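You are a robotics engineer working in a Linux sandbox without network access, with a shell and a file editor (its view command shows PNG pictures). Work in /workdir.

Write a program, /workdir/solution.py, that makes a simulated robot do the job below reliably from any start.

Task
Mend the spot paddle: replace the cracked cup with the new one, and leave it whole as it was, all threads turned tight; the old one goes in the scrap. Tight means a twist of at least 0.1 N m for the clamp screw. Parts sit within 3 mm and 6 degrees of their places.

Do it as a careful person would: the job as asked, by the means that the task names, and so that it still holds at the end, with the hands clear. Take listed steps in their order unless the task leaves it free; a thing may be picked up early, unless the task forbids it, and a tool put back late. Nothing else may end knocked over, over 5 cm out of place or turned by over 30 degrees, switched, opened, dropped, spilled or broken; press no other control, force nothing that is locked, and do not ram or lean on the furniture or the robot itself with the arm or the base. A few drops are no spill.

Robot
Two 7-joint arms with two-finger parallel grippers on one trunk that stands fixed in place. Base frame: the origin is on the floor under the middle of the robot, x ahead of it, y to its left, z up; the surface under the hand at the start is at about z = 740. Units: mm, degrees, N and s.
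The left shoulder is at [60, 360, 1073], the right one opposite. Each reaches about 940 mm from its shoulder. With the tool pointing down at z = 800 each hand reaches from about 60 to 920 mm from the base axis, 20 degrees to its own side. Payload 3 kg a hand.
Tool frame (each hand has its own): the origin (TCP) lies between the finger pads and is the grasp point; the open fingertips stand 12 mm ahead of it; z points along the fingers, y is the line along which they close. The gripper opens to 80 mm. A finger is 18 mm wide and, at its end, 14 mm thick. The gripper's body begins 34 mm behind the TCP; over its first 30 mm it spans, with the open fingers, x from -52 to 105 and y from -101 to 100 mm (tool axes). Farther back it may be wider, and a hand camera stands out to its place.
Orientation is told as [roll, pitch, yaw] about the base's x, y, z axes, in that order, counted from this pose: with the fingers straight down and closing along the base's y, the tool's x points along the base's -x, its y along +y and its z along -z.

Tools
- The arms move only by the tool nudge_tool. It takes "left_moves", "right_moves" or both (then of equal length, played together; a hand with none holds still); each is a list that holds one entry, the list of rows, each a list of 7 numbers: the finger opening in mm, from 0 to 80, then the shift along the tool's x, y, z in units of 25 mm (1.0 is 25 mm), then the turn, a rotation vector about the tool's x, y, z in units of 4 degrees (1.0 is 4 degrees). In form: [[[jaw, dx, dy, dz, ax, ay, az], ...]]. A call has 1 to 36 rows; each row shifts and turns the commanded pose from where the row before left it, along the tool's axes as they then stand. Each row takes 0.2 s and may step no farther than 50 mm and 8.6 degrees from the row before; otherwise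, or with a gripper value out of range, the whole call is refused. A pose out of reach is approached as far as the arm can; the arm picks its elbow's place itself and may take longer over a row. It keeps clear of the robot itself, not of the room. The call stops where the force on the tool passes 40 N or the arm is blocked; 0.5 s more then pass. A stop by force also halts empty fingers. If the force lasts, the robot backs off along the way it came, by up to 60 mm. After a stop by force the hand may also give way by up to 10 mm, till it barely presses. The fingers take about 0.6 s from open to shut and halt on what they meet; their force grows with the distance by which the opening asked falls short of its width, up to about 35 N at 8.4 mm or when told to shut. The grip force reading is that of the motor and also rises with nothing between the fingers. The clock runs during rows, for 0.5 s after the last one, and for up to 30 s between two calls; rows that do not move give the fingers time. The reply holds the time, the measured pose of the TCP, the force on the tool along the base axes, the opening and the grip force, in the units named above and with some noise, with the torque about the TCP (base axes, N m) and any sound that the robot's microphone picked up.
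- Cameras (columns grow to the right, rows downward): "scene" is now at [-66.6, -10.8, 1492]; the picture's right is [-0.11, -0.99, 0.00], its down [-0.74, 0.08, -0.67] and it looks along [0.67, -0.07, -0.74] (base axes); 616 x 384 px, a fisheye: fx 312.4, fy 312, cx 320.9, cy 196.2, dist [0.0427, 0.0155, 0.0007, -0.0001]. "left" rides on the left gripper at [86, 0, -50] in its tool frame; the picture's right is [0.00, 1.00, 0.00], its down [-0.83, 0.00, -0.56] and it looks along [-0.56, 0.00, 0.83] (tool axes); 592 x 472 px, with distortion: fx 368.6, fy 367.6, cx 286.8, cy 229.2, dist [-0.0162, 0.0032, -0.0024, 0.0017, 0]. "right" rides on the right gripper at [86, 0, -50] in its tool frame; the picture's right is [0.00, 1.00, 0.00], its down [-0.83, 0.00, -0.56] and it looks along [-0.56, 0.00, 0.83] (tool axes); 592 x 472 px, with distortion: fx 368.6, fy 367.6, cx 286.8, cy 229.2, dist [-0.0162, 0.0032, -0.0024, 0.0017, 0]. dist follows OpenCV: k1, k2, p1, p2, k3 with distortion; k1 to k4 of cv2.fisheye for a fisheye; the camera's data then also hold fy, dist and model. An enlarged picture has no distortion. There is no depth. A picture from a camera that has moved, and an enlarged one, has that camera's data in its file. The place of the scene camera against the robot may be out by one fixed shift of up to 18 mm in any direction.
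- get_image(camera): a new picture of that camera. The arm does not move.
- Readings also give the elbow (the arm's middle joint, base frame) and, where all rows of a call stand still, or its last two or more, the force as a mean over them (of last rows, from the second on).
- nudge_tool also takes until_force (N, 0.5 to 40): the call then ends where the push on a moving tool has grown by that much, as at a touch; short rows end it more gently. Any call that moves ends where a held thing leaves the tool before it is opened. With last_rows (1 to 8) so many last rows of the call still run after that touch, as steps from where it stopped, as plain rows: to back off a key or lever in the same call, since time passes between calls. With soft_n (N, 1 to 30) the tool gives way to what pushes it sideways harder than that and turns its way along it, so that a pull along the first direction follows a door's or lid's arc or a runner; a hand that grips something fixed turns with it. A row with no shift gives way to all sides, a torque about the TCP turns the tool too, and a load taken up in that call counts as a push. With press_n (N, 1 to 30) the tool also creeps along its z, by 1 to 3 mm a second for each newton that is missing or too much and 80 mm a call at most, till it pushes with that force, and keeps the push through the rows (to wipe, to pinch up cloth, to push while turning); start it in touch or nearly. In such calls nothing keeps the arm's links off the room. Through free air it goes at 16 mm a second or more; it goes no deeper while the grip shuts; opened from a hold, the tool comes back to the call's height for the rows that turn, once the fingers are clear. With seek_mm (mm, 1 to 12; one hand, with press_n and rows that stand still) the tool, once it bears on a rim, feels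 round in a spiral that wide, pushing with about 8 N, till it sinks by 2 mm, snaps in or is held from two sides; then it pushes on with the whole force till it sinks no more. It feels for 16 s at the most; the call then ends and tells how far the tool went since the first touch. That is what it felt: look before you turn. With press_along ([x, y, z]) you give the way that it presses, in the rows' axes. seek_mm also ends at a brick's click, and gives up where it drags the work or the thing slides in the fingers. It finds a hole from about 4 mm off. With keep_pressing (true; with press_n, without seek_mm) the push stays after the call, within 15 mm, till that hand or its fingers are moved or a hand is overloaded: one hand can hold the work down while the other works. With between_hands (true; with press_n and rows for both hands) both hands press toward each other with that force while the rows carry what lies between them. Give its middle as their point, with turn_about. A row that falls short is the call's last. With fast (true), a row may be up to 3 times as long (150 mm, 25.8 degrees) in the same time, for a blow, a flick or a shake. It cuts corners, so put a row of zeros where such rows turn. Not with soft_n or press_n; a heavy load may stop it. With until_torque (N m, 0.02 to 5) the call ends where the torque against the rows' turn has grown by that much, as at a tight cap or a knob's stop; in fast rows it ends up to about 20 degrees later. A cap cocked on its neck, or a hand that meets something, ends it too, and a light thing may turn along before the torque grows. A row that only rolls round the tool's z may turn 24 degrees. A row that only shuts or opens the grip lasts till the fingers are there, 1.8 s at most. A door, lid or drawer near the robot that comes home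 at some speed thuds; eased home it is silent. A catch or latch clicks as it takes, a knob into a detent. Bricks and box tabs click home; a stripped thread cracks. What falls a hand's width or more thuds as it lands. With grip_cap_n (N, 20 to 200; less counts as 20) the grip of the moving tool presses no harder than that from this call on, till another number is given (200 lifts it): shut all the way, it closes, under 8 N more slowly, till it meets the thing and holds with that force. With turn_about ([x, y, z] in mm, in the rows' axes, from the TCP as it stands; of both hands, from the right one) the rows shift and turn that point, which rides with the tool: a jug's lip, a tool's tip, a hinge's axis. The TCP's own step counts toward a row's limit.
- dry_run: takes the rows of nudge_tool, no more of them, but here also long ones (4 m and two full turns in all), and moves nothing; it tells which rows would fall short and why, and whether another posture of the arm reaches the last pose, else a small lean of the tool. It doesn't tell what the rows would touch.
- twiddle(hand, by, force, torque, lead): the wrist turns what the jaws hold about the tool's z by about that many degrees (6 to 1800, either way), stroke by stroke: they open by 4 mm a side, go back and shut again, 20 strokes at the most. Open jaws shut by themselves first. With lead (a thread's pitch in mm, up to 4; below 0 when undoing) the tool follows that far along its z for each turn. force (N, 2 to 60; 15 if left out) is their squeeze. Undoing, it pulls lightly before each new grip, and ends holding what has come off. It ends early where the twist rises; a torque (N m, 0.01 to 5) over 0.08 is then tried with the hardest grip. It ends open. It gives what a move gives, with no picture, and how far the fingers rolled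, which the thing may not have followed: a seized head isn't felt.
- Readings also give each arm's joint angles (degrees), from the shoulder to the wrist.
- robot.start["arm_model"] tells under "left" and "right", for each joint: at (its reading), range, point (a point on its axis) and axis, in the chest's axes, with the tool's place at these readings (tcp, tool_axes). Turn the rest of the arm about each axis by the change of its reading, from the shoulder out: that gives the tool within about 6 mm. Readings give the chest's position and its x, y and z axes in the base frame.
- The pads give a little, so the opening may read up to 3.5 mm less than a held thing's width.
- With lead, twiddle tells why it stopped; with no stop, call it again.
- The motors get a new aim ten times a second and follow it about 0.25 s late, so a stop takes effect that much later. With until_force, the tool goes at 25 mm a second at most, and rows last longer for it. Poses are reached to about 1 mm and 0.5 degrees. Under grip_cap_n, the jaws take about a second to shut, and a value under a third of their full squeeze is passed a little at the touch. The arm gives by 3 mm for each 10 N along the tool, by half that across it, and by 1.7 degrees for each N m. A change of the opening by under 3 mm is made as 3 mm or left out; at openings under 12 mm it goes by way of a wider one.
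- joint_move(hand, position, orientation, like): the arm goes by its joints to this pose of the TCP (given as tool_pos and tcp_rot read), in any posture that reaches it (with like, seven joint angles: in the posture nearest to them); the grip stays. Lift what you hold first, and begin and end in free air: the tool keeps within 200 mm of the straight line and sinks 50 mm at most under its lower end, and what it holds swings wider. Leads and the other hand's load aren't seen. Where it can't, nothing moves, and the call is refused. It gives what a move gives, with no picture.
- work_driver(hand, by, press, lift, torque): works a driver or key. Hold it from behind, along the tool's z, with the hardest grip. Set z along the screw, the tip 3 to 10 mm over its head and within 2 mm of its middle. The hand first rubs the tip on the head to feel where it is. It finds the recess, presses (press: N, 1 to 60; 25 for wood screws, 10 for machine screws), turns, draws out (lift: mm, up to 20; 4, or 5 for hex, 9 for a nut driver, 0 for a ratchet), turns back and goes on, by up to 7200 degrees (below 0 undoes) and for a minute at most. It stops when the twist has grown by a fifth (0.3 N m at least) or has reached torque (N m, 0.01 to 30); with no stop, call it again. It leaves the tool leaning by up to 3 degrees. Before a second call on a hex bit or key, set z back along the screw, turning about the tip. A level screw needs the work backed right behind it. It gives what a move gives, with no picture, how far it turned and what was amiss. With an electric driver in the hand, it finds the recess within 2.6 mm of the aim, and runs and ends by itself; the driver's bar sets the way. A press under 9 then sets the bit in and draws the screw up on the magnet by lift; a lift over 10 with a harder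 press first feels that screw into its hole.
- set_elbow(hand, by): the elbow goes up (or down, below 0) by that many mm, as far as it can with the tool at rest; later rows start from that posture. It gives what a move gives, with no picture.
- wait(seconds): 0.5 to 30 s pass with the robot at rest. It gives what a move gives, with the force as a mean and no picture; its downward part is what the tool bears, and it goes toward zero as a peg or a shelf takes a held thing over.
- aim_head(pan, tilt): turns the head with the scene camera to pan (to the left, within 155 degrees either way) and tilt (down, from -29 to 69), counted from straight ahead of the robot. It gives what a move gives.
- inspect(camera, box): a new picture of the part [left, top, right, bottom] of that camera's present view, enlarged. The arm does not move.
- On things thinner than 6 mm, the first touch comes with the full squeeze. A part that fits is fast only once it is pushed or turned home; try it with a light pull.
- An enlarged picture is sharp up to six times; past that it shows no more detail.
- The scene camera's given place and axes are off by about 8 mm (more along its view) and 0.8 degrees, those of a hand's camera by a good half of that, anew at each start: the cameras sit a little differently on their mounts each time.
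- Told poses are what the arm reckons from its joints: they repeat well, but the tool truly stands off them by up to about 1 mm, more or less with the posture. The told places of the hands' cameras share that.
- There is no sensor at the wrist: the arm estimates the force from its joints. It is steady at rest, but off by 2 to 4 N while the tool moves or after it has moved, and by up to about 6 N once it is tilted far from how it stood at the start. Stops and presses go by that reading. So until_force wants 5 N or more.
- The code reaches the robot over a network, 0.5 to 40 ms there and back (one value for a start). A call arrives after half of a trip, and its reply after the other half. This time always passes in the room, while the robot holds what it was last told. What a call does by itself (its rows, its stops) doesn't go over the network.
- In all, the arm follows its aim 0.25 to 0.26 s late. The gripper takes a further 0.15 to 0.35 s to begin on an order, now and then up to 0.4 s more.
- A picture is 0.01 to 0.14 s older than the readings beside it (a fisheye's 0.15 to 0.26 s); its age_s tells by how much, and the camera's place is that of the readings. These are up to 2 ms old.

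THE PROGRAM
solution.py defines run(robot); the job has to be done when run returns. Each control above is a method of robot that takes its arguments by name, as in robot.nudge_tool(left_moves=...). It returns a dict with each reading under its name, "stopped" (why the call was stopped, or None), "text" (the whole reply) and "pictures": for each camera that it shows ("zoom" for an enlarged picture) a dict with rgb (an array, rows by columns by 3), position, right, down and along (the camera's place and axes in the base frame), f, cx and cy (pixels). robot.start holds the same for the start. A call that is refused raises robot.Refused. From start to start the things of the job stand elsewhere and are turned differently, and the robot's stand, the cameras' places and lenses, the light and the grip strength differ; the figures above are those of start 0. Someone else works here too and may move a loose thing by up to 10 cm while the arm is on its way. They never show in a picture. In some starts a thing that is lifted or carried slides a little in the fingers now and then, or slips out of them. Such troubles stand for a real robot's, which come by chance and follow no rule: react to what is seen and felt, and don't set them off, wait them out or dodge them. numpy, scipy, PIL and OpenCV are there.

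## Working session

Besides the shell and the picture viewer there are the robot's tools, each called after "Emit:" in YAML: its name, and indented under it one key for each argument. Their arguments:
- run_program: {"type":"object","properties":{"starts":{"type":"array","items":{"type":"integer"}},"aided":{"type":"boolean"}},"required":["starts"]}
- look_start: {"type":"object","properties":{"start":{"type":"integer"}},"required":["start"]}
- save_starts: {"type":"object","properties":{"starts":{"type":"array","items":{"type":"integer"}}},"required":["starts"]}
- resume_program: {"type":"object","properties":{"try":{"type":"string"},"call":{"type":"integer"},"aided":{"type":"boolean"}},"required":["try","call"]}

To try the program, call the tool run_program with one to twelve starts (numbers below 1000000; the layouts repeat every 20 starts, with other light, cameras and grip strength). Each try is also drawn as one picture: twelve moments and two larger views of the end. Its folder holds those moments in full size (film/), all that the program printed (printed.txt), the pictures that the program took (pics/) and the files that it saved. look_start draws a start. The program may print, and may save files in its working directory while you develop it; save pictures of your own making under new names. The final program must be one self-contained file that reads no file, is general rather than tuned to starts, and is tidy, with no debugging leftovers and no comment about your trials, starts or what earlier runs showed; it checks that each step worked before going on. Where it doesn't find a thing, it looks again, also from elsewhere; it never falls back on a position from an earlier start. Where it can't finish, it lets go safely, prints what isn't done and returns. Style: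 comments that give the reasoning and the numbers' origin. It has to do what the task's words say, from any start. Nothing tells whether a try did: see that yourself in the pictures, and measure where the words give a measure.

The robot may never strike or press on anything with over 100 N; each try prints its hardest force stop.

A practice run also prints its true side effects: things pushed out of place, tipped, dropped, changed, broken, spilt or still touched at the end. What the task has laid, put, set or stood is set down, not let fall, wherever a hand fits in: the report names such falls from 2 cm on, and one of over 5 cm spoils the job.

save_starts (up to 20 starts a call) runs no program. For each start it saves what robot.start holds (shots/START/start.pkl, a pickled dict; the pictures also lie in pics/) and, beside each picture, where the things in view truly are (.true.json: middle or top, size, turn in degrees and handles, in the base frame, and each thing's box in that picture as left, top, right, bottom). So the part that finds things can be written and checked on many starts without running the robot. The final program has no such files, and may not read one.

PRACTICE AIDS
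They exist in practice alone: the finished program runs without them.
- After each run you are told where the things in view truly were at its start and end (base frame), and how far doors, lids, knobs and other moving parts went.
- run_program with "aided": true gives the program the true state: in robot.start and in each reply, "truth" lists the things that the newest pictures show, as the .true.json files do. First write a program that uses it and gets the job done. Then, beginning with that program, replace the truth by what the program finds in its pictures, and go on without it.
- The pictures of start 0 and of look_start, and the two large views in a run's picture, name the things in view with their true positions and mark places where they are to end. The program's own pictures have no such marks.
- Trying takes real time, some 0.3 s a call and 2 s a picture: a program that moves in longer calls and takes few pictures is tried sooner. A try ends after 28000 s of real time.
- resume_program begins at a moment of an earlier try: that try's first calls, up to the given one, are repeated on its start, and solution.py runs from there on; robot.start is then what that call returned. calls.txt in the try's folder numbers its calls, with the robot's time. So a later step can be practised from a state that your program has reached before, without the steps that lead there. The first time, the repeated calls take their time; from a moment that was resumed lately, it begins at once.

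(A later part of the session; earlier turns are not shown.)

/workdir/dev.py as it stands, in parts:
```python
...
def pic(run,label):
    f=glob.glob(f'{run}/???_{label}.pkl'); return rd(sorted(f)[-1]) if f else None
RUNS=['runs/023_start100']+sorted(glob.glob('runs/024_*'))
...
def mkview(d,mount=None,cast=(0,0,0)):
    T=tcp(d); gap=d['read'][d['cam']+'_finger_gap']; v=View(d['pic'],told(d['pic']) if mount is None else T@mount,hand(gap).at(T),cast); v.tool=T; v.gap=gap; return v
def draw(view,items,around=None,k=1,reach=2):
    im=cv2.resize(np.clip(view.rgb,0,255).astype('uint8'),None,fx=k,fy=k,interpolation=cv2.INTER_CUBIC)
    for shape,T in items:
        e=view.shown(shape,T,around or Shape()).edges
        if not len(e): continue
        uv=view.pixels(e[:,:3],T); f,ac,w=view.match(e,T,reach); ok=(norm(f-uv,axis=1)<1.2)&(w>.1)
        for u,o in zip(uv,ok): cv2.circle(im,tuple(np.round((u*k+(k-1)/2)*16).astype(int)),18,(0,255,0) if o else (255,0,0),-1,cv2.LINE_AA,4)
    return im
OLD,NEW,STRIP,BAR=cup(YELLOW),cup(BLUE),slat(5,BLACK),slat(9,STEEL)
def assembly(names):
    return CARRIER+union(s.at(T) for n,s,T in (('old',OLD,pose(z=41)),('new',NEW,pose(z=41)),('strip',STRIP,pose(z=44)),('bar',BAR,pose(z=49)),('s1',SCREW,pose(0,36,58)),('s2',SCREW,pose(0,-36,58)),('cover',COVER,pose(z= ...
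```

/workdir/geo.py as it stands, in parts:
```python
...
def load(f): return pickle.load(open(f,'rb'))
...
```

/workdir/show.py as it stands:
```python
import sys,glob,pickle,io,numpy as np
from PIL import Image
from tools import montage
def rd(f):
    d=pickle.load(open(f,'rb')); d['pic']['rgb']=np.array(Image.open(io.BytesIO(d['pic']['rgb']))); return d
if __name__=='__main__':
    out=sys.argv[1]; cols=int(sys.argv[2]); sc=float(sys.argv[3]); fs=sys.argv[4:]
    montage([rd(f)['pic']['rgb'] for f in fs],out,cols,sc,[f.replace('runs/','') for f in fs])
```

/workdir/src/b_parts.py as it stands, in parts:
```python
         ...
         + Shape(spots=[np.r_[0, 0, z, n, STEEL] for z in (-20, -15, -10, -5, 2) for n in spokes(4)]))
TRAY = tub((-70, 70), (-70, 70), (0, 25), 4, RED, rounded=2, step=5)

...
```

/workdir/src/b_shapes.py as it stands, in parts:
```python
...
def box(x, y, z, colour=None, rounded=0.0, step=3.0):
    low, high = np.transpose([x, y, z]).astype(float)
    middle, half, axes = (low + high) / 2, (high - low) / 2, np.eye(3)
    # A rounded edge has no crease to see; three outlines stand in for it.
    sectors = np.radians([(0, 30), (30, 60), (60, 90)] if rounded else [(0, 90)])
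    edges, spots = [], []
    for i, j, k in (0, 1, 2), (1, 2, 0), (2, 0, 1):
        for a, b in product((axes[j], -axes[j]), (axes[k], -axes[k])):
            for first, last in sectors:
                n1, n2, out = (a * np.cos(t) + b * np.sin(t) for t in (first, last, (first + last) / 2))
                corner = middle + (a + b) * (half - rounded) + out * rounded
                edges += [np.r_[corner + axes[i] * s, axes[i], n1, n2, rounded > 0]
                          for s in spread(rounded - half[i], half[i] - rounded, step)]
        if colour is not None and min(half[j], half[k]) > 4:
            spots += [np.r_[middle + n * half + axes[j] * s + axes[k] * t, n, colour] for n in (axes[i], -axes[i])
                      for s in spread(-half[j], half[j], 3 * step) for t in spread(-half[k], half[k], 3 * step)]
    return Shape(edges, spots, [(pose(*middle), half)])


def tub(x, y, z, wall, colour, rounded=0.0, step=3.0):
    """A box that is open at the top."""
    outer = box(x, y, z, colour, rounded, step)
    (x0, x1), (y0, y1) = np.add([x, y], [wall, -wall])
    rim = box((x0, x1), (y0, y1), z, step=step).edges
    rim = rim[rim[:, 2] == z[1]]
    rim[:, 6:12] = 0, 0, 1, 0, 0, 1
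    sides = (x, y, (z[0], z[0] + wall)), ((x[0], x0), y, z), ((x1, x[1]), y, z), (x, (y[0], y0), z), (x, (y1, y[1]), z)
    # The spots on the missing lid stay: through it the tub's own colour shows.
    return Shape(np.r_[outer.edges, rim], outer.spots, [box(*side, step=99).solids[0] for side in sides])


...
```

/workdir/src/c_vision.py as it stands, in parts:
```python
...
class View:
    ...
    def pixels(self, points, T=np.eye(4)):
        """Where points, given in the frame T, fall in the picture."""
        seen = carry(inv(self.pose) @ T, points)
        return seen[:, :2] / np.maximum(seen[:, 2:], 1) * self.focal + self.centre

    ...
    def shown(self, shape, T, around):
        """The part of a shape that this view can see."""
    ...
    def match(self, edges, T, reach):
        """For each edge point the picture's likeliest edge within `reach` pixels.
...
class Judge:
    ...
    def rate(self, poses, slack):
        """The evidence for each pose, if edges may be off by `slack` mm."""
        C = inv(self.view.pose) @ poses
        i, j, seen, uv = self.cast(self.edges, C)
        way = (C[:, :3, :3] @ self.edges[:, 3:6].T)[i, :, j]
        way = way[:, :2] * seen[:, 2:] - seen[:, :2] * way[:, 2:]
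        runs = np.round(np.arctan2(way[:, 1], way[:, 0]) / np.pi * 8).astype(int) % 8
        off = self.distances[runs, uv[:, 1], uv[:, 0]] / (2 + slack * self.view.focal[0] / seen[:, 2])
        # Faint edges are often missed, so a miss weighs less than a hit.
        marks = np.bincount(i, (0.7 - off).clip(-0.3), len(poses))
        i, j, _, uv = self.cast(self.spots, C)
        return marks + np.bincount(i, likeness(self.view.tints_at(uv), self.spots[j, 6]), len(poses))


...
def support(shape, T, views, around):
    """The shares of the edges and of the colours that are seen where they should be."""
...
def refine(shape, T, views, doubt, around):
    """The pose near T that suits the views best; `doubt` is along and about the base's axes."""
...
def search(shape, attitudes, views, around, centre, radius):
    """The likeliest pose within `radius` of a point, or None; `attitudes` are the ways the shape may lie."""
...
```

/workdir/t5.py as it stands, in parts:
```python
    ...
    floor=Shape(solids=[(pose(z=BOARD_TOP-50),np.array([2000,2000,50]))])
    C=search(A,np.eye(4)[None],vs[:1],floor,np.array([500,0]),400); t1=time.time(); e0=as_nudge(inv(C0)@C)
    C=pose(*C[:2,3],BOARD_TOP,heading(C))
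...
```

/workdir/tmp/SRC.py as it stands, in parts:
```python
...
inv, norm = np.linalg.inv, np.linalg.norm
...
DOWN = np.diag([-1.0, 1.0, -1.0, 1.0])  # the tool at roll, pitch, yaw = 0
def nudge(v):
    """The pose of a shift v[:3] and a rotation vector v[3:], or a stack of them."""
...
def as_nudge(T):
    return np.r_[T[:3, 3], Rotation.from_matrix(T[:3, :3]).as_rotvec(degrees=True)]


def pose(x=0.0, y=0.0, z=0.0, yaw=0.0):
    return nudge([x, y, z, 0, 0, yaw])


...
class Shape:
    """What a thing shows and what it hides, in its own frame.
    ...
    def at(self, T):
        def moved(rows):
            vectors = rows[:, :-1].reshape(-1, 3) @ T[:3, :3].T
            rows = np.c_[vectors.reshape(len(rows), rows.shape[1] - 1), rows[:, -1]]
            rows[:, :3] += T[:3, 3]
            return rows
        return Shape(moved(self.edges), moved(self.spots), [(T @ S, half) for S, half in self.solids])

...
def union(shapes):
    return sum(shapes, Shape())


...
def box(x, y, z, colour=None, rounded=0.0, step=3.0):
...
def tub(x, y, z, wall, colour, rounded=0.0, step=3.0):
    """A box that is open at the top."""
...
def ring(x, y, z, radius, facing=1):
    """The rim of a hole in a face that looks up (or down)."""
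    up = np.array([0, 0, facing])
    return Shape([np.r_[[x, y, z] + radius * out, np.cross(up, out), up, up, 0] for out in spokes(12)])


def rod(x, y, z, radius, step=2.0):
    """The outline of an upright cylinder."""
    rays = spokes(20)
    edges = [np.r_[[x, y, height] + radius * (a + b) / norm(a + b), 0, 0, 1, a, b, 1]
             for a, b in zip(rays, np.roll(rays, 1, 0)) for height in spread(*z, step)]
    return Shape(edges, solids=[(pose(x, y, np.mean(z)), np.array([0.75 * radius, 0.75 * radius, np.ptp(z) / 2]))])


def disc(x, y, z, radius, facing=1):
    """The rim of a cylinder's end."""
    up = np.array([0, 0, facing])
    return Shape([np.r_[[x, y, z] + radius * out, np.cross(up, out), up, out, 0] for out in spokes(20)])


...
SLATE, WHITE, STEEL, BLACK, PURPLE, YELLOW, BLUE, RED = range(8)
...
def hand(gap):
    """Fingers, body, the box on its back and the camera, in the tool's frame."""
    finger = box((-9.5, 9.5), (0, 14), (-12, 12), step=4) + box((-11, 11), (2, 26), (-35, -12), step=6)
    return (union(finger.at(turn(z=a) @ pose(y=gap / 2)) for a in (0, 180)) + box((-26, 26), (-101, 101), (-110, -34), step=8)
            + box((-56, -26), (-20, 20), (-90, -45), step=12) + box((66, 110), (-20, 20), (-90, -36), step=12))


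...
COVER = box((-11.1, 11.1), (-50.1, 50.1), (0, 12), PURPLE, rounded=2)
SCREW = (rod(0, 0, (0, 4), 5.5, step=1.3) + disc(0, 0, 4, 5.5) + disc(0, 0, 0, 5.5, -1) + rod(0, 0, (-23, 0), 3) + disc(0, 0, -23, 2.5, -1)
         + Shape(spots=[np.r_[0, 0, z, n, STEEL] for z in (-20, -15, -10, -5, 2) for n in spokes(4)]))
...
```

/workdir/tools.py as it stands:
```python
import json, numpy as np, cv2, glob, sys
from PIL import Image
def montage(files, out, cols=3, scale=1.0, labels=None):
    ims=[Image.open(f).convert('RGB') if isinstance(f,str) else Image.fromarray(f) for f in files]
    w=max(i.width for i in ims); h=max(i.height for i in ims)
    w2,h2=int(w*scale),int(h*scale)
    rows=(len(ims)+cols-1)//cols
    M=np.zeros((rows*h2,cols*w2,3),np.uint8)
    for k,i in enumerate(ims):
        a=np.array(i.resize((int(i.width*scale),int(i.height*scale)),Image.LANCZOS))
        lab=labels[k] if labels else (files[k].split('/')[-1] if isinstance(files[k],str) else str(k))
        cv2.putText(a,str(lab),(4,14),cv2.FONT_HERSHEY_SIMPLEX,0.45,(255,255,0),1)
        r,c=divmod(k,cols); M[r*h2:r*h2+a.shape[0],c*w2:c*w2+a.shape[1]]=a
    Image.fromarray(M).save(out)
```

```bash
cd /workdir; python - <<'E'
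s=open('src/c_vision.py').read()
s=s.replace("""        # Faint edges are often missed, so a miss weighs less than a hit.
        marks = np.bincount(i, (0.7 - off).clip(-0.3), len(poses))
""","""        # Faint edges are often missed, so a miss weighs less than a hit; and
        # with much slack a hit says little.
        marks = np.bincount(i, (0.7 - off).clip(-0.3), len(poses)) / (1 + slack / 3)
""")
open('src/c_vision.py','w').write(s)
s=open('t5.py').read().replace("C=search(A,","C=search(OLD.at(pose(z=41))+COVER.at(pose(z=59)),")
open('t5.py','w').write(s)
E
python t5.py | cut -c1-130 | awk '{print}' | sed -E 's/ +/ /g'
```

```text
100 r [10.78 -2.88 -6.84 -0.05 -1. -0.49] [ 90.7 4. -54.9] [ 0.32 0.56 0.12 -0.02] [0.9 0.8] [ 0.01 -0.05 0.13] 0.7 0.6
100 l [ 2.83 -6.55 -7.15 -0.01 0.67 -0.35] [ 86.9 4.1 -53.8] [-0.43 -0.11 0.07 -0.37] [0.9 0.77] [ 0.05 -0.05 -0.04] 0.7 0.6
101 r [ 6.37 5.89 -5.03 0.21 0.19 0.56] [ 85.5 -3.3 -47.7] [-0.08 0.31 0.1 0.16] [0.93 0.77] [-0.01 -0. -0.03] 0.6 0.6
101 l [-0.22 -8.06 -5.2 -0.22 -0.38 -0.5 ] [ 81.9 3.8 -46.8] [-0.43 0.23 0.09 -0. ] [0.92 0.84] [-0.02 0.02 0.08] 0.7 0.6
102 r [ 3.12 -0.52 -5.23 0.6 -0.1 0.43] [ 87.9 1.9 -50.7] [ 0.26 -0.46 0.07 0.18] [0.93 0.71] [-0.05 0.05 -0.04] 0.6 0.6
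102 l [ 14.33 -1.64 -11.16 0.54 0.19 0.45] [ 87.4 0.1 -44.1] [ 0.02 -0.4 0.15 -0.29] [0.89 0.81] [ 0.04 -0. 0.05] 0.
103 r [ 7.83 -1.76 -5.99 0.49 0.2 0.31] [ 94.1 2.7 -57.1] [-0.06 0.34 0.03 0.04] [0.93 0.73] [-0.04 0.02 -0.16] 0.7 0.6
103 l [ 4.57 0.09 -0.28 0.09 -0.08 0.21] [ 89.3 -1.3 -48. ] [-0.61 0.43 0.07 0.1 ] [0.91 0.76] [-0.04 0. -0.13] 0.7 0.6
104 r [ 8.29 0.03 -9.9 -0.4 -0.65 0.55] [ 85.7 0.3 -46.3] [-0.06 0.12 0.16 0.21] [0.91 0.81] [-0. 0.01 0. ] 0.6 0.6
104 l [ 6.64 -5.85 -7.35 -0.55 0.14 -0.5 ] [ 80.1 3.1 -41.2] [-0.27 -0.11 0.12 -0.07] [0.9 0.78] [ 0.02 -0.04 0.04] 0.6 0.6
105 r [ 3.59 -1.81 -11.33 0.13 -0.3 0.29] [ 82.2 -1.5 -47.2] [-0.26 0.05 0.15 -0.02] [0.95 0.76] [-0.01 0.03 0.04] 0.
105 l [ 1.55 0.31 -7.77 0.21 0.28 0.18] [ 87.8 -1.1 -49.3] [-0.23 -0.04 0.05 -0.21] [0.88 0.81] [ 0.04 -0.01 0.05] 0.7 0.6
106 r [ 2.89 1.13 -6.86 0.14 -0.29 -0.39] [ 82.4 -5.2 -45.6] [-0.49 0.31 0.09 -0.08] [0.89 0.81] [ 0.04 -0.01 -0.02] 0.6 0.6
106 l [-6.88 -2.26 -9.97 0.45 -0.19 0.17] [ 81.5 -0. -54.5] [ 0.22 0.65 0.06 -0.02] [0.91 0.8 ] [ 0.02 -0.01 0.11] 0.6 0.6
107 r [ 2.07 -3.78 -3.26 -0.72 -0.18 -0.45] [ 87.8 0.5 -52.1] [ 0.1 -0.14 0.1 0.08] [0.94 0.8 ] [-0.03 -0.02 0.02] 0.6 0.6
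107 l [17.12 5.11 -7.64 -0.08 -1.73 0.65] [ 85.3 0.4 -45.6] [ 0.09 -0.25 0.13 0.21] [0.94 0.78] [-0.03 0.03 -0.04] 0.6 0.6
108 r [ 4.03 -4.17 -8.73 0.63 0. 0.25] [ 88.8 1.1 -58.4] [-0.09 0.18 0.04 0.13] [0.95 0.78] [-0.03 0.03 -0.06] 0.7 0.6
108 l [ 9.12 -3.85 -13.61 0.1 -0.23 0.13] [ 86.7 2.4 -50.6] [ 0.33 -0.25 0.01 -0.06] [0.93 0.81] [0.01 0.01 0.04] 0.7 0
109 r [ 1.04 0.48 -9.89 0.64 -0.64 -0.05] [ 78.6 0.3 -45.8] [-0.16 -0.07 0.08 0.17] [0.92 0.75] [ 0.03 -0.05 -0.07] 0.7 0.6
109 l [ 1.27 2.68 -11.8 0.06 0.02 -0.08] [ 79. -0. -48.4] [-0.18 0.12 0.13 0.04] [0.94 0.78] [ 0.04 -0.06 -0. ] 0.
110 r [ 8.85 0.16 -8.99 0.01 -0.14 -0.17] [ 95.7 1.1 -57.5] [-0. 1.38 -0.01 0.23] [0.94 0.77] [-0.03 0.04 0.12] 0.7 0.6
110 l [ 0.88 2.89 -5.68 0.66 0.17 0.41] [ 87.7 -3.5 -53.7] [-0.49 -0.43 0.1 -0.02] [0.88 0.78] [-0. 0.02 -0.06] 0.7 0.6
111 r [ -1.15 6.86 -11.92 0.19 -0.06 -0.19] [ 85.5 -6.6 -59.1] [ 0.01 0.19 -0.05 0.13] [0.94 0.77] [-0.01 -0.01 -0.01] 0.
111 l [ 7.65 3.62 -11.16 -0.39 0.34 0.18] [ 85.1 -3.7 -48.9] [0.06 0.1 0.06 0.02] [0.9 0.74] [-0.02 -0. 0.04] 0.7 0.
112 r [-4.05 -8.94 -5.47 0.25 -0.05 -0.1 ] [ 82.7 2.8 -53.5] [ 0.07 -0.79 0.02 -0.08] [0.91 0.8 ] [-0.02 0.04 0.14] 0.7 0.6
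112 l [ 9.34 -1.83 -6.56 -0.22 -0.73 -0.16] [ 85. 1.3 -42.3] [0.17 0.19 0.23 0.27] [0.93 0.8 ] [-0.04 0.04 0.24] 0.7 0.6
```

```bash
cd /workdir; cat > t6.py <<'E'
from dev import *
cal=pickle.load(open('tmp/cal.pkl','rb')); R={}; ims=[]
G=dict(cover=pose(0,0,14,-90)@DOWN,bar=pose(0,0,16.5,-90)@DOWN,strip=pose(0,-46,12.9,-90)@DOWN,old=pose(-55,0,6,180)@DOWN,new=pose(-55,0,6,180)@DOWN,screw=pose(0,0,12.9,90)@DOWN)
SH=dict(cover=COVER,bar=BAR,strip=STRIP,old=OLD,new=NEW,screw=SCREW)
ST={'coverhover':'old strip bar cover','un1hover':'old strip bar s1 s2','un-1hover':'old strip bar s2','barhover':'old strip bar','striphover':'old strip','oldhover':'old','newon':'new','strip2on':'new strip','bar2on':'new strip bar','in1on':'new strip bar s1','cover2on':'new strip bar cover'}
HELD={'coverover':('cover',None),'barover':('bar',None),'stripover':('strip',None),'oldover':('old',None),'un1over':('screw',None),'un1overz':('screw',None),'newhigh':('new',''),'newlow':('new',''),'strip2high':('strip','new'),'strip2low':('strip','new'),'bar2high':('bar','new strip'),'bar2low':('bar','new strip'),'in1over':('screw','new strip bar'),'cover2high':('cover','new strip bar s1 s2'),'cover2low':('cover','new strip bar s1 s2')}
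def rec(k,*x): R.setdefault(k,[]).append(np.concatenate(x))
for run in RUNS:
    for lab in list(ST)+list(HELD):
        d=pic(run,lab)
        if d is None: continue
        M,C,B,cast=cal[run,d['cam']]; v=mkview(d,M,cast); items=[]
        if lab in ST:
            A=assembly(ST[lab]); T=refine(A,C,[v],[2,2,.5,.2,.2,1],Shape()); rec(lab,as_nudge(inv(C)@T),support(A,T,[v],Shape())); items=[(A,T)]
        else:
            n,st=HELD[lab]
            if v.gap<5: continue
            T0=v.tool@inv(G[n]); T=refine(SH[n],T0,[v],[2,2,2,2,2,2],Shape()); rec(lab,as_nudge(inv(T0)@T),support(SH[n],T,[v],Shape())); items=[(SH[n],T)]
            if st is not None:
                A=assembly(st); v.hiding+=SH[n].at(T); T=refine(A,C,[v],[2,2,.5,.2,.2,1],Shape()); rec(lab+' car',as_nudge(inv(C)@T),support(A,T,[v],Shape())); items+=[(A,T)]; v.hiding=hand(v.gap).at(v.tool); 
        if run[-3:]=='106' and lab in('un1hover','oldhover','newon','un1overz','newhigh','strip2low','bar2low','cover2low'): ims.append(draw(v,items))
for k,v in R.items(): v=np.array(v); print(k.ljust(14),len(v),np.median(v[:,:6],0),'sd',v[:,:6].std(0),'sup',v[:,6:].min(0),np.median(v[:,6:],0))
montage(ims,'tmp/m.png',4,.8)
E
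time python t6.py | sed -E 's/ +/ /g'
```

```text
coverhover 13 [-0.06 0.06 -0.12 0.08 -0.07 0.01] sd [0.14 0.16 0.15 0.09 0.05 0.05] sup [0.85 0.73] [0.88 0.82]
un1hover 13 [ 0.13 0.43 -0.35 0.09 0.01 0.02] sd [0.31 0.3 0.29 0.13 0.09 0.08] sup [0.78 0.68] [0.84 0.72]
un-1hover 13 [ 0.17 0.4 -0.11 -0.03 0.02 0.21] sd [0.4 0.72 0.32 0.16 0.1 0.22] sup [0.8 0.74] [0.85 0.84]
barhover 13 [-0.19 -0.59 -0.35 -0.06 0.08 -0.37] sd [0.33 0.7 0.37 0.13 0.14 0.42] sup [0.7 0.78] [0.77 0.86]
striphover 12 [-0.01 -0.29 -0.46 0.07 -0.11 -0.4 ] sd [0.37 0.59 0.38 0.15 0.16 0.43] sup [0.66 0.72] [0.75 0.88]
oldhover 12 [-0.12 -0.08 -0.39 0.01 0.15 -0.37] sd [0.37 0.62 0.35 0.13 0.21 0.35] sup [0.69 0.91] [0.78 0.96]
newon 9 [-0.05 -0.75 -0.6 -0.06 0.27 -0.15] sd [0.54 0.79 0.34 0.19 0.14 1.17] sup [0.3 0.7] [0.77 0.89]
strip2on 8 [ 0.02 -0.5 -0.55 0.06 0.09 0.01] sd [0.61 0.88 0.49 0.23 0.21 0.34] sup [0.66 0.72] [0.69 0.85]
bar2on 8 [-0.03 -0.41 -0.23 0.05 0.1 -0.07] sd [0.51 0.85 0.38 0.17 0.17 0.35] sup [0.68 0.61] [0.73 0.75]
in1on 8 [-0.31 -0.31 -0.47 0.14 0.01 0.13] sd [0.6 0.98 0.47 0.2 0.15 0.59] sup [0.67 0.77] [0.77 0.89]
cover2on 4 [-0.36 -0.48 -0.02 0. -0.05 0.1 ] sd [0.64 0.46 0.2 0.25 0.11 0.68] sup [0.62 0.73] [0.74 0.76]
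coverover 13 [ 0.1 0.1 -0.39 -0.07 -0.24 -0.04] sd [0.29 0.92 0.35 0.31 1.38 0.2 ] sup [0.8 0.92] [0.88 1. ]
barover 12 [ 0.01 -0.77 -0.66 -0.58 0.24 0.05] sd [0.22 0.77 0.51 0.37 0.93 0.28] sup [0.67 0.83] [0.74 0.85]
stripover 12 [ 0.09 0.16 -0.71 -0.31 -0.29 0.01] sd [0.59 0.33 0.63 0.65 1.02 0.71] sup [0.75 0.79] [0.86 1. ]
oldover 10 [ 0.09 -0.01 -0.57 -0.02 -0.14 0.17] sd [0.62 0.46 0.49 0.17 0.33 0.49] sup [0.69 0.69] [0.78 0.74]
un1over 13 [-0.06 1.43 -1.42 1.98 -0.21 0.45] sd [0.31 1.47 1.3 1.28 0.87 1.91] sup [0.71 1. ] [0.83 1. ]
un1overz 13 [-0.05 0.61 -0.64 2.11 0.23 -0.68] sd [0.17 1.54 1.87 1.92 0.42 1.67] sup [0.62 1. ] [0.71 1. ]
newhigh 9 [-0.01 -0.14 0. -0.07 -0.25 -0.05] sd [1.06 1.39 1.44 1.72 0.92 1.47] sup [0.3 0.87] [0.79 0.93]
newhigh car 9 [-0.13 -0.15 -0.51 0. 0.23 -0.02] sd [0.47 0.9 0.45 0.13 0.11 0.54] sup [0.47 0.87] [0.73 0.99]
newlow 9 [ 0.01 -0.05 -0.01 -0.01 -0.17 -0.01] sd [0.68 1.85 2.15 1.37 1.33 0.97] sup [0.18 0.84] [0.82 0.89]
newlow car 9 [-0.17 0.43 -0.82 0.31 0.19 -0.04] sd [0.75 1.28 0.78 0.24 0.15 0.32] sup [0.58 0.88] [0.73 1. ]
strip2high 8 [ 0.33 0.45 0.17 0.2 0.02 -0.09] sd [0.53 0.41 0.32 0.31 1.24 0.57] sup [0.76 0.58] [0.79 0.88]
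strip2high car 8 [-0.88 -0.64 -0.23 0.2 -0.01 -0.11] sd [1.08 1.03 0.57 0.16 0.23 0.29] sup [0.59 0.64] [0.8 0.85]
strip2low 8 [ 0.24 0.48 0.09 0.04 0.41 -0.08] sd [0.58 0.62 0.34 0.32 1.04 0.56] sup [0.76 0.53] [0.83 0.87]
strip2low car 8 [-0.11 -0.79 -0.89 0.13 0.21 0.08] sd [0.68 0.64 0.54 0.26 0.17 0.44] sup [0.51 0.62] [0.77 0.81]
bar2high 8 [ 0.11 -0.56 -0.41 -0.47 -0.07 -0.11] sd [0.28 0.65 0.25 0.34 0.4 0.29] sup [0.65 0.83] [0.74 0.85]
bar2high car 8 [-0.16 -0.34 -0.14 -0.14 0.13 -0.07] sd [0.5 0.74 0.44 0.26 0.18 0.29] sup [0.68 0.65] [0.71 0.74]
bar2low 8 [ 0.38 -0.43 -0.64 -0.54 -0.36 -0.04] sd [0.28 0.86 0.4 0.32 0.39 0.28] sup [0.71 0.78] [0.75 0.85]
bar2low car 8 [-0.26 -0.49 -0.78 -0.17 0.22 -0.05] sd [0.39 0.92 0.36 0.22 0.23 0.43] sup [0.64 0.71] [0.72 0.8 ]
in1over 8 [-0.15 2.6 -1.84 1.97 -0.27 0.1 ] sd [0.46 2.2 1.37 1.59 1.24 0.99] sup [0.63 1. ] [0.76 1. ]
in1over car 8 [ 0.03 -0.51 -0.35 -0.08 -0.05 -0.01] sd [0.48 0.96 0.28 0.16 0.16 0.32] sup [0.73 0.77] [0.82 0.9 ]
cover2high 4 [ 0.31 0.42 -0.93 -0.08 -0.63 -0.26] sd [0.28 1.73 1.56 0.56 1.81 0.2 ] sup [0.84 0.96] [0.87 0.96]
cover2high car 4 [-0.37 -0.99 -0.02 -0.05 -0.14 0.11] sd [0.53 0.67 0.22 0.14 0.19 0.39] sup [0.68 0.72] [0.73 0.77]
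cover2low 4 [ 0.11 -1.12 -1.55 0.01 0.12 -0.23] sd [0.23 1.64 1.3 0.31 1.46 0.23] sup [0.76 0.96] [0.85 1. ]
cover2low car 4 [-0.42 -0.95 -0.47 -0.34 -0.04 0.15] sd [0.49 0.92 0.51 0.08 0.25 0.65] sup [0.63 0.75] [0.7 0.82]
real	0m43.229s
user	0m43.587s
sys	0m1.276s
```

View /workdir/tmp/m.png

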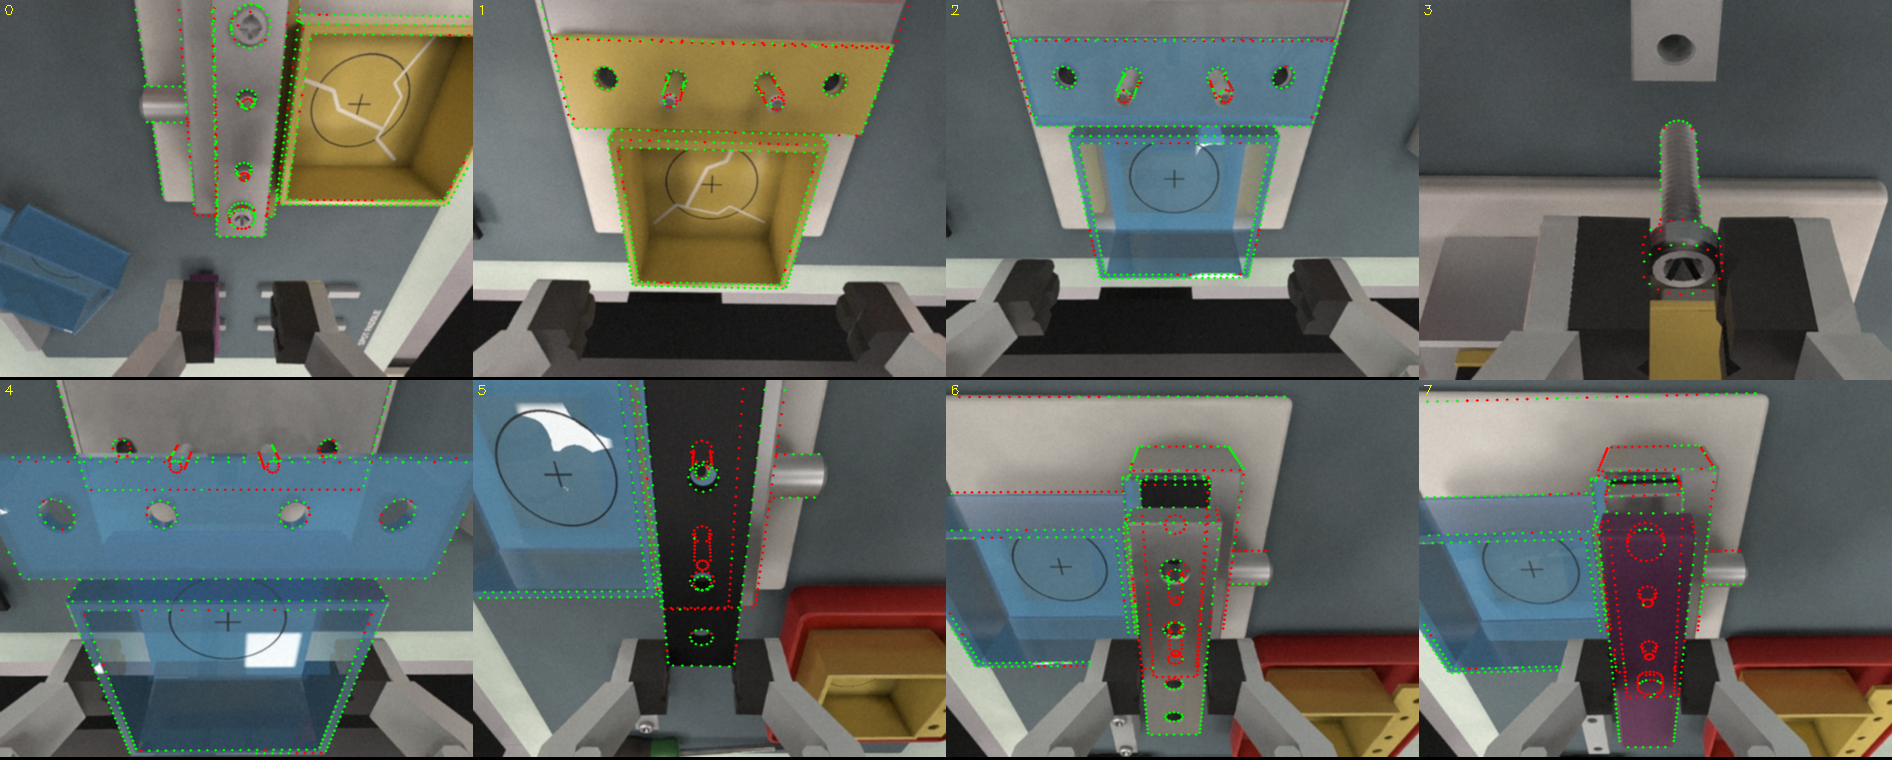

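```bash
cd /workdir; cat > t7.py <<'E'
from dev import *
cal=pickle.load(open('tmp/cal.pkl','rb')); ims=[]
for run in RUNS[0],RUNS[6],RUNS[9]:
    d=pic(run,'un1overz'); M,C,B,cast=cal[run,'right']; v=mkview(d,M,cast); ims.append(d['pic']['rgb'])
    d=pic(run,'un1hover'); ims.append(cv2.resize(d['pic']['rgb'][20:210,190:370],None,fx=3,fy=3,interpolation=cv2.INTER_CUBIC))
    d=pic(run,'un-1laid'); ims.append(cv2.resize(d['pic']['rgb'][80:270,200:380],None,fx=3,fy=3,interpolation=cv2.INTER_CUBIC))
montage([ims[i] for i in (0,1,2,3,4,5,6,7)],'tmp/m.png',4,.8)
E
python t7.py
```

```text
(no output)
```

View /workdir/tmp/m.png

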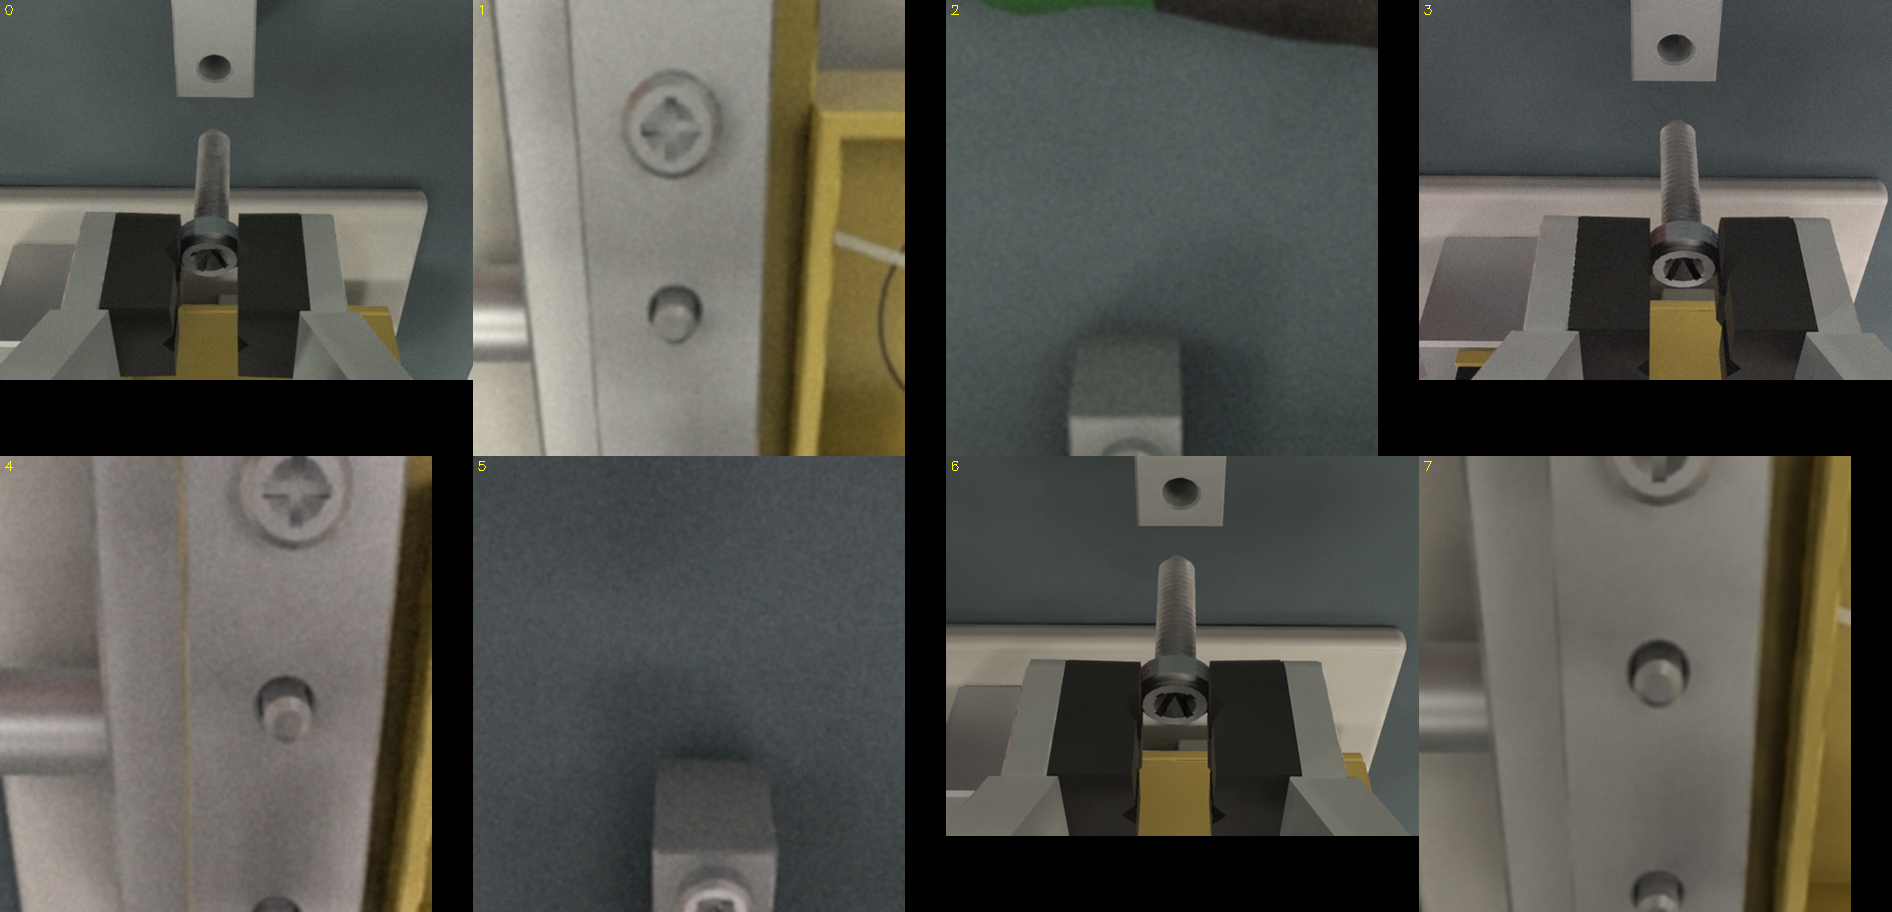

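```bash
cd /workdir; cat > ba2.py <<'E'
from dev import *
cal=pickle.load(open('tmp/cal.pkl','rb'))
def bundle(sights,D,reaches=(4,3,2,2,1.5,1.5),sig=1.5):
    # sights: [view, builder, T, doubt]
    keys=list(D); D0=dict(D)
    for reach in reaches:
        H=np.eye(len(keys))/sig**2; b=np.array([D[k]-D0[k] for k in keys])/sig**2; cache={}; back=[]; sup=[]
        for s in sights:
            v,bld,T0,doubt=s[:4]
            if len(s)==4: s.append(np.zeros(6))
            p=s[4]
            if bld not in cache:
                g=lambda D:bld(types.SimpleNamespace(**D)); s0=g(D); cache[bld]=s0,np.array([(g({**D,k:D[k]+1e-4}).points-s0.points)/1e-4 for k in keys]),{r.tobytes():i for i,r in enumerate(s0.edges)}
            s0,ds,ix=cache[bld]; T=T0@nudge(p); e=v.shown(s0,T,Shape()).edges; ii=[ix[r.tobytes()] for r in e]; z=max(1,v.focal[0]/600)
            f,ac,w=v.match(e,T,reach*z); off=lambda P,T:np.sum((v.pixels(P,T)-f)*ac,1)/z; r=off(e[:,:3],T)
            Jd=np.array([(off(e[:,:3]+.01*d[ii],T)-r)/.01 for d in ds]).T; Jp=np.array([(off(e[:,:3],T0@nudge(p+.01*u))-r)/.01 for u in np.eye(6)]).T
            t=w/(1+(r/(.4*reach))**2)**2/2; P=np.diag(np.array(doubt,float)**-2); A=inv(Jp.T*t@Jp+P); Bm=Jd.T*t@Jp; gp=Jp.T*t@r+P@p
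            H+=Jd.T*t@Jd-Bm@A@Bm.T; b+=Jd.T*t@r-Bm@A@gp; back.append((A,Bm,gp)); sup.append(np.mean((abs(r)<1)&(w>.1)))
        dx=-np.linalg.solve(H,b)
        for k,d in zip(keys,dx): D[k]+=d
        for s,(A,Bm,gp) in zip(sights,back): s[4]-=A@(gp+Bm.T@dx)
    print(round(np.mean(sup),3),' '.join(f'{k}={D[k]:.2f}({sd:.2f})' for k,sd in zip(keys,np.sqrt(np.diag(inv(H))))))
def V(run,lab):
    d=pic(run,lab)
    if d is None: return None
    M,C,B,cast=cal[run,d['cam']]; v=mkview(d,M,cast); v.d=d; v.C=C; v.B=B; return v
E
cat > t8.py <<'E'
from ba2 import *
def screw(g): return rod(0,0,(0,g.h1),g.hr,1.1)+disc(0,0,4,g.tr)+disc(0,0,g.h1,g.hr)+disc(0,0,0,g.hr,-1)+rod(0,0,(-22,0),g.kr)+disc(0,0,-g.kl,g.kt,-1)+disc(0,0,-g.kc,g.kr,-1)
D=dict(h1=2.4,hr=5.5,tr=4.2,kr=3,kl=23,kt=2,kc=22); ss=[]
for run in RUNS:
    for lab in('un1overz','un-1overz'):
        v=V(run,lab)
        if v and v.gap>5:
            T=refine(screw(types.SimpleNamespace(**D)),v.tool@inv(pose(0,0,12.9,90)@DOWN),[v],[.9,.9,.4,1,1,.01],Shape()); T0=v.tool@inv(pose(0,0,12.9,90)@DOWN); ss.append([v,screw,T0,[.5,.7,.3,1.5,1,.01],as_nudge(inv(T0)@T)])
bundle(ss,D); P=np.array([s[4] for s in ss]); print(P.mean(0),P.std(0))
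ims=[draw(s[0],[(screw(types.SimpleNamespace(**D)),s[2]@nudge(s[4]))])[100:400,150:400] for s in ss[:8:2]]
def tray(g): return tub((-g.w,g.w),(-g.w,g.w),(0,g.h),g.t,RED,rounded=g.r,step=5.1)
D=dict(w=70,h=25,t=4,r=2); ss=[]
for run in RUNS:
    for lab in('calA_right','calB_right','calC_right','calD_right','calC_left'):
        v=V(run,lab); v.hiding+=assembly('old bar cover').at(v.C); ss.append([v,tray,v.B@pose(90,-140),[.7,.7,.3,.1,.1,.2]])
bundle(ss,D); ims+=[draw(s[0],[(tray(types.SimpleNamespace(**D)),s[2]@nudge(s[4]))]) for s in ss[1:5]]
montage(ims,'tmp/m.png',4,.8)
def hs(z,a,b): return union(ring(0,k*y,z,r) for k in(1,-1) for y,r in((14,a),(36,b)))
def car(g): return (box((-103,47),(-70,70),(0,g.pz),WHITE,rounded=3.5,step=4)+box((g.k0,g.k1),(-g.ky,g.ky),(8.5,41),STEEL,step=3.1)+rod(0,0,(23,45),g.sr,step=3).at(nudge([0,0,g.sz,0,90,0]))
    +union(rod(0,k*14,(41,g.pt-1),g.pr,2.1)+ring(0,k*14,g.pt,g.pe)+ring(0,k*36,41,g.th) for k in(1,-1)))
def cp(g): return box((g.f0,g.f1),(-g.fy,g.fy),(0,g.fz),BLUE,step=3.02)+hs(g.fz,g.a,g.b)+tub((g.c0,g.c1),(-g.cy,g.cy),(g.z0,g.z1),g.w,BLUE,step=3.02)
def a1(g): return car(g)+cp(g).at(pose(z=41))
def a3(g): return a1(g)+(box((-g.bw,g.bw),(-g.bl,g.bl),(0,9),step=3.02)+hs(9,g.ba,g.bb)).at(pose(z=49))+STRIP.at(pose(z=44))
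def st(g): return box((-g.sw,g.sw),(-g.sl,g.sl),(0,g.sh),step=3.02)+hs(g.sh,g.sa,g.sb)
def br(g): return box((-g.bw,g.bw),(-g.bl,g.bl),(0,9),step=3.02)+hs(9,g.ba,g.bb)
def cv(g): return box((-g.vw,g.vw),(-g.vl,g.vl),(0,g.vh),rounded=g.vr,step=2.9)
D=dict(pz=8.5,k0=-15,k1=23,ky=52,sr=8,sz=24,pt=63,pr=2.5,pe=1.7,th=3,f0=-17.2,f1=11,fy=50,fz=3,a=3.2,b=3.5,c0=-93,c1=-17.2,cy=36,z0=-23,z1=11,w=2.8,bw=11,bl=50,ba=3.2,bb=3.5,sw=11,sl=50,sh=5,sa=3.2,sb=3.5,vw=11.1,vl=50.1,vh=12,vr=2); ss=[]
G=dict(cover=pose(0,0,14,-90)@DOWN,bar=pose(0,0,16.5,-90)@DOWN,strip=pose(0,-46,12.9,-90)@DOWN,cup=pose(-55,0,6,180)@DOWN); g=types.SimpleNamespace(**D)
for run in RUNS[:10]:
    for lab,b,n in(('oldhover',a1,0),('oldgrip',a1,0),('barhover',a3,0),('bargrip',a3,0),('newhigh',car,0),('oldover',cp,'cup'),('newhigh',cp,'cup'),('barover',br,'bar'),('stripover',st,'strip'),('coverover',cv,'cover')):
        v=V(run,lab)
        if not v or (n and v.gap<5): continue
        if b is car: v.hiding+=NEW.at(v.tool@inv(G['cup']))
        T=refine(b(g),v.tool@inv(G[n]) if n else v.C,[v],[2,2,2,2,2,2] if n else [2,2,.5,.2,.2,1],Shape()); T0=T.copy(); T0[2,3]=(v.tool@inv(G[n]))[2,3] if n else 748
        ss.append([v,b,T0,[1,1,.5,.5,.5,.5] if n else [1,1,.3,.15,.15,.5],as_nudge(inv(T0)@T)])
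bundle(ss,D)
E
time python t8.py
```

```text
0.728 h1=2.53(0.05) hr=5.41(0.03) tr=4.36(0.02) kr=3.02(0.02) kl=22.70(0.21) kt=2.23(0.14) kc=21.73(0.12)
[-0.06  0.    0.01 -0.15  0.01 -0.  ] [0.11 0.27 0.07 0.33 0.23 0.  ]
0.812 w=69.54(0.12) h=25.21(0.10) t=2.35(0.11) r=2.81(0.38)Traceback (most recent call last):
  File "/workdir/t8.py", line 36, in <module>
    bundle(ss,D)
    ~~~~~~^^^^^^
  File "/workdir/ba2.py", line 13, in bundle
    g=lambda D:bld(types.SimpleNamespace(**D)); s0=g(D); cache[bld]=s0,np.array([(g({**D,k:D[k]+1e-4}).points-s0.points)/1e-4 for k in keys]),{r.tobytes():i for i,r in enumerate(s0.edges)}
                                                                                  ~~~~~~~~~~~~~~~~~~~~~~~~~~~^~~~~~~~~~
ValueError: operands could not be broadcast together with shapes (2128,3) (2218,3) 

real	0m21.607s
user	0m21.464s
sys	0m1.039s
```

View /workdir/tmp/m.png

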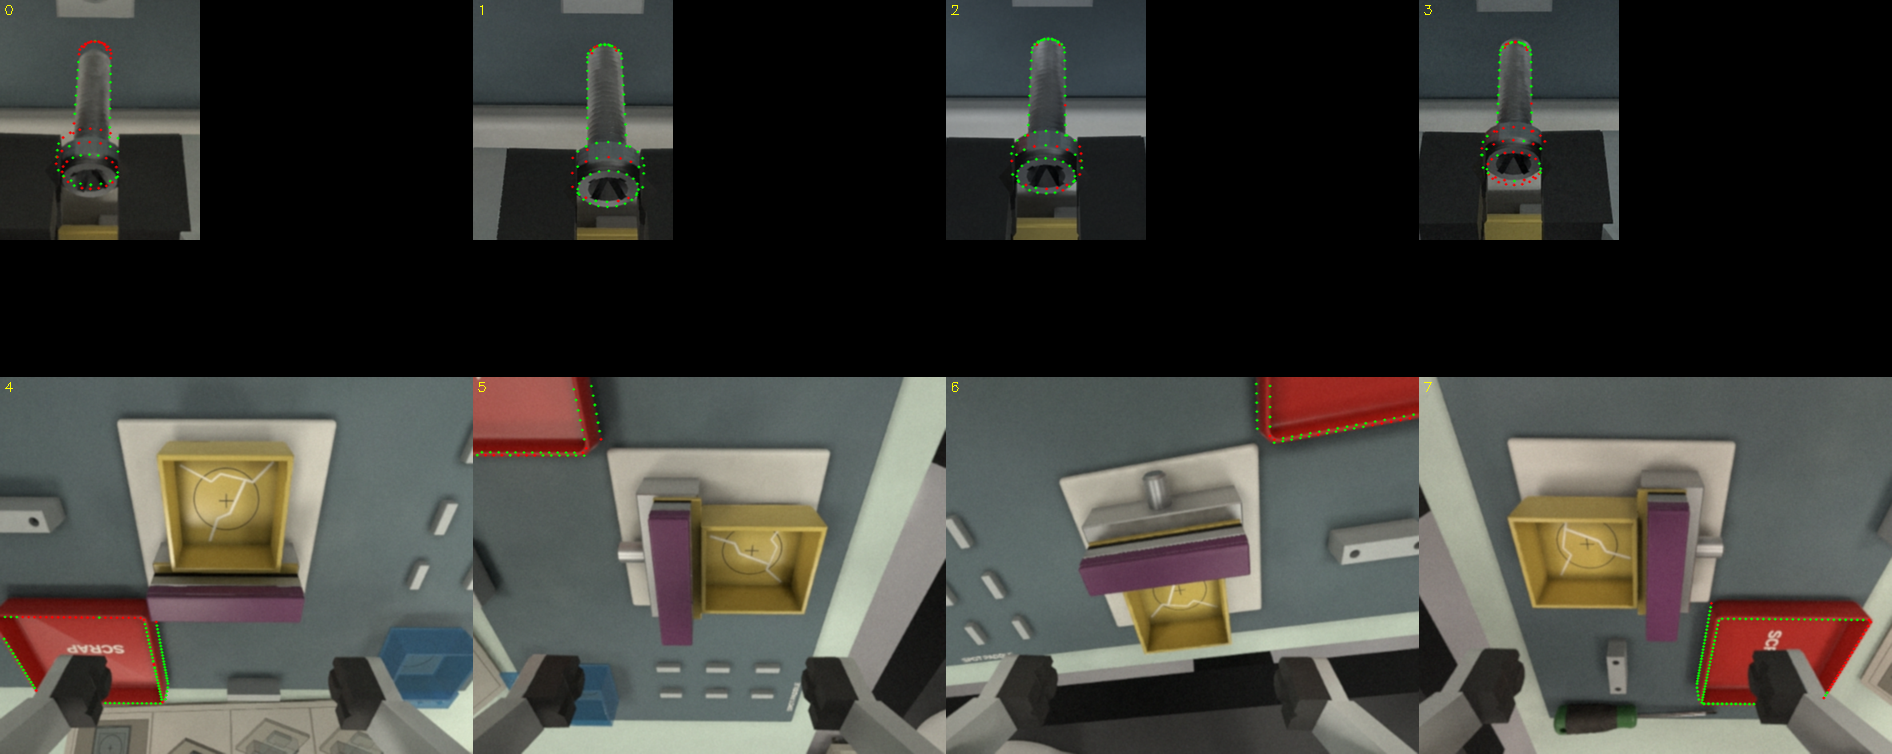

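```bash
cd /workdir; python - <<'E'
s=open('src/b_shapes.py').read()
s=s.replace("rim = rim[rim[:, 2] == z[1]]","rim = rim[np.isclose(rim[:, 2], z[1])]").replace("def tub(x, y, z, wall, colour, rounded=0.0, step=3.0):","def tub(x, y, z, wall, colour, step=3.0):").replace("outer = box(x, y, z, colour, rounded, step)","outer = box(x, y, z, colour, step=step)")
s=s.replace("return Shape(edges, spots, [(pose(*middle), half)])","return Shape(edges, spots, [(pose(*middle), half - 0.2 * rounded)])")
open('src/b_shapes.py','w').write(s)
s=open('src/b_parts.py').read()
s=s.replace("TRAY = tub((-70, 70), (-70, 70), (0, 25), 4, RED, rounded=2, step=5)","TRAY = tub((-69, 69), (-69, 69), (0, 25), 2.4, RED, step=5)")
open('src/b_parts.py','w').write(s)
s=open('t8.py').read()
s=s[:s.index("def screw")]+s[s.index("def tray"):]
s=s.replace("rounded=g.r,","").replace("ims+=","ims=")
open('t8.py','w').write(s)
E
time python t8.py
```

```text
0.704 w=69.59(0.04) h=24.67(0.09) t=2.27(0.04) r=2.00(1.50)
0.752 pz=8.60(0.06) k0=-15.31(0.09) k1=22.91(0.03) ky=51.80(0.03) sr=8.02(0.05) sz=24.03(0.10) pt=62.96(0.07) pr=2.50(0.02) pe=1.75(0.04) th=3.03(0.07) f0=-17.05(0.02) f1=11.14(0.02) fy=50.02(0.03) fz=2.80(0.04) a=3.07(0.02) b=3.52(0.02) c0=-93.09(0.06) c1=-17.06(0.02) cy=36.05(0.02) z0=-22.09(0.11) z1=10.76(0.04) w=3.04(0.01) bw=10.96(0.02) bl=49.98(0.04) ba=2.95(0.03) bb=3.42(0.03) sw=10.99(0.03) sl=50.28(0.15) sh=4.25(0.20) sa=2.94(0.03) sb=3.49(0.05) vw=11.08(0.19) vl=50.24(0.58) vh=11.78(0.45) vr=2.02(1.23)
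real	0m49.051s
user	0m53.203s
sys	0m0.756s
```

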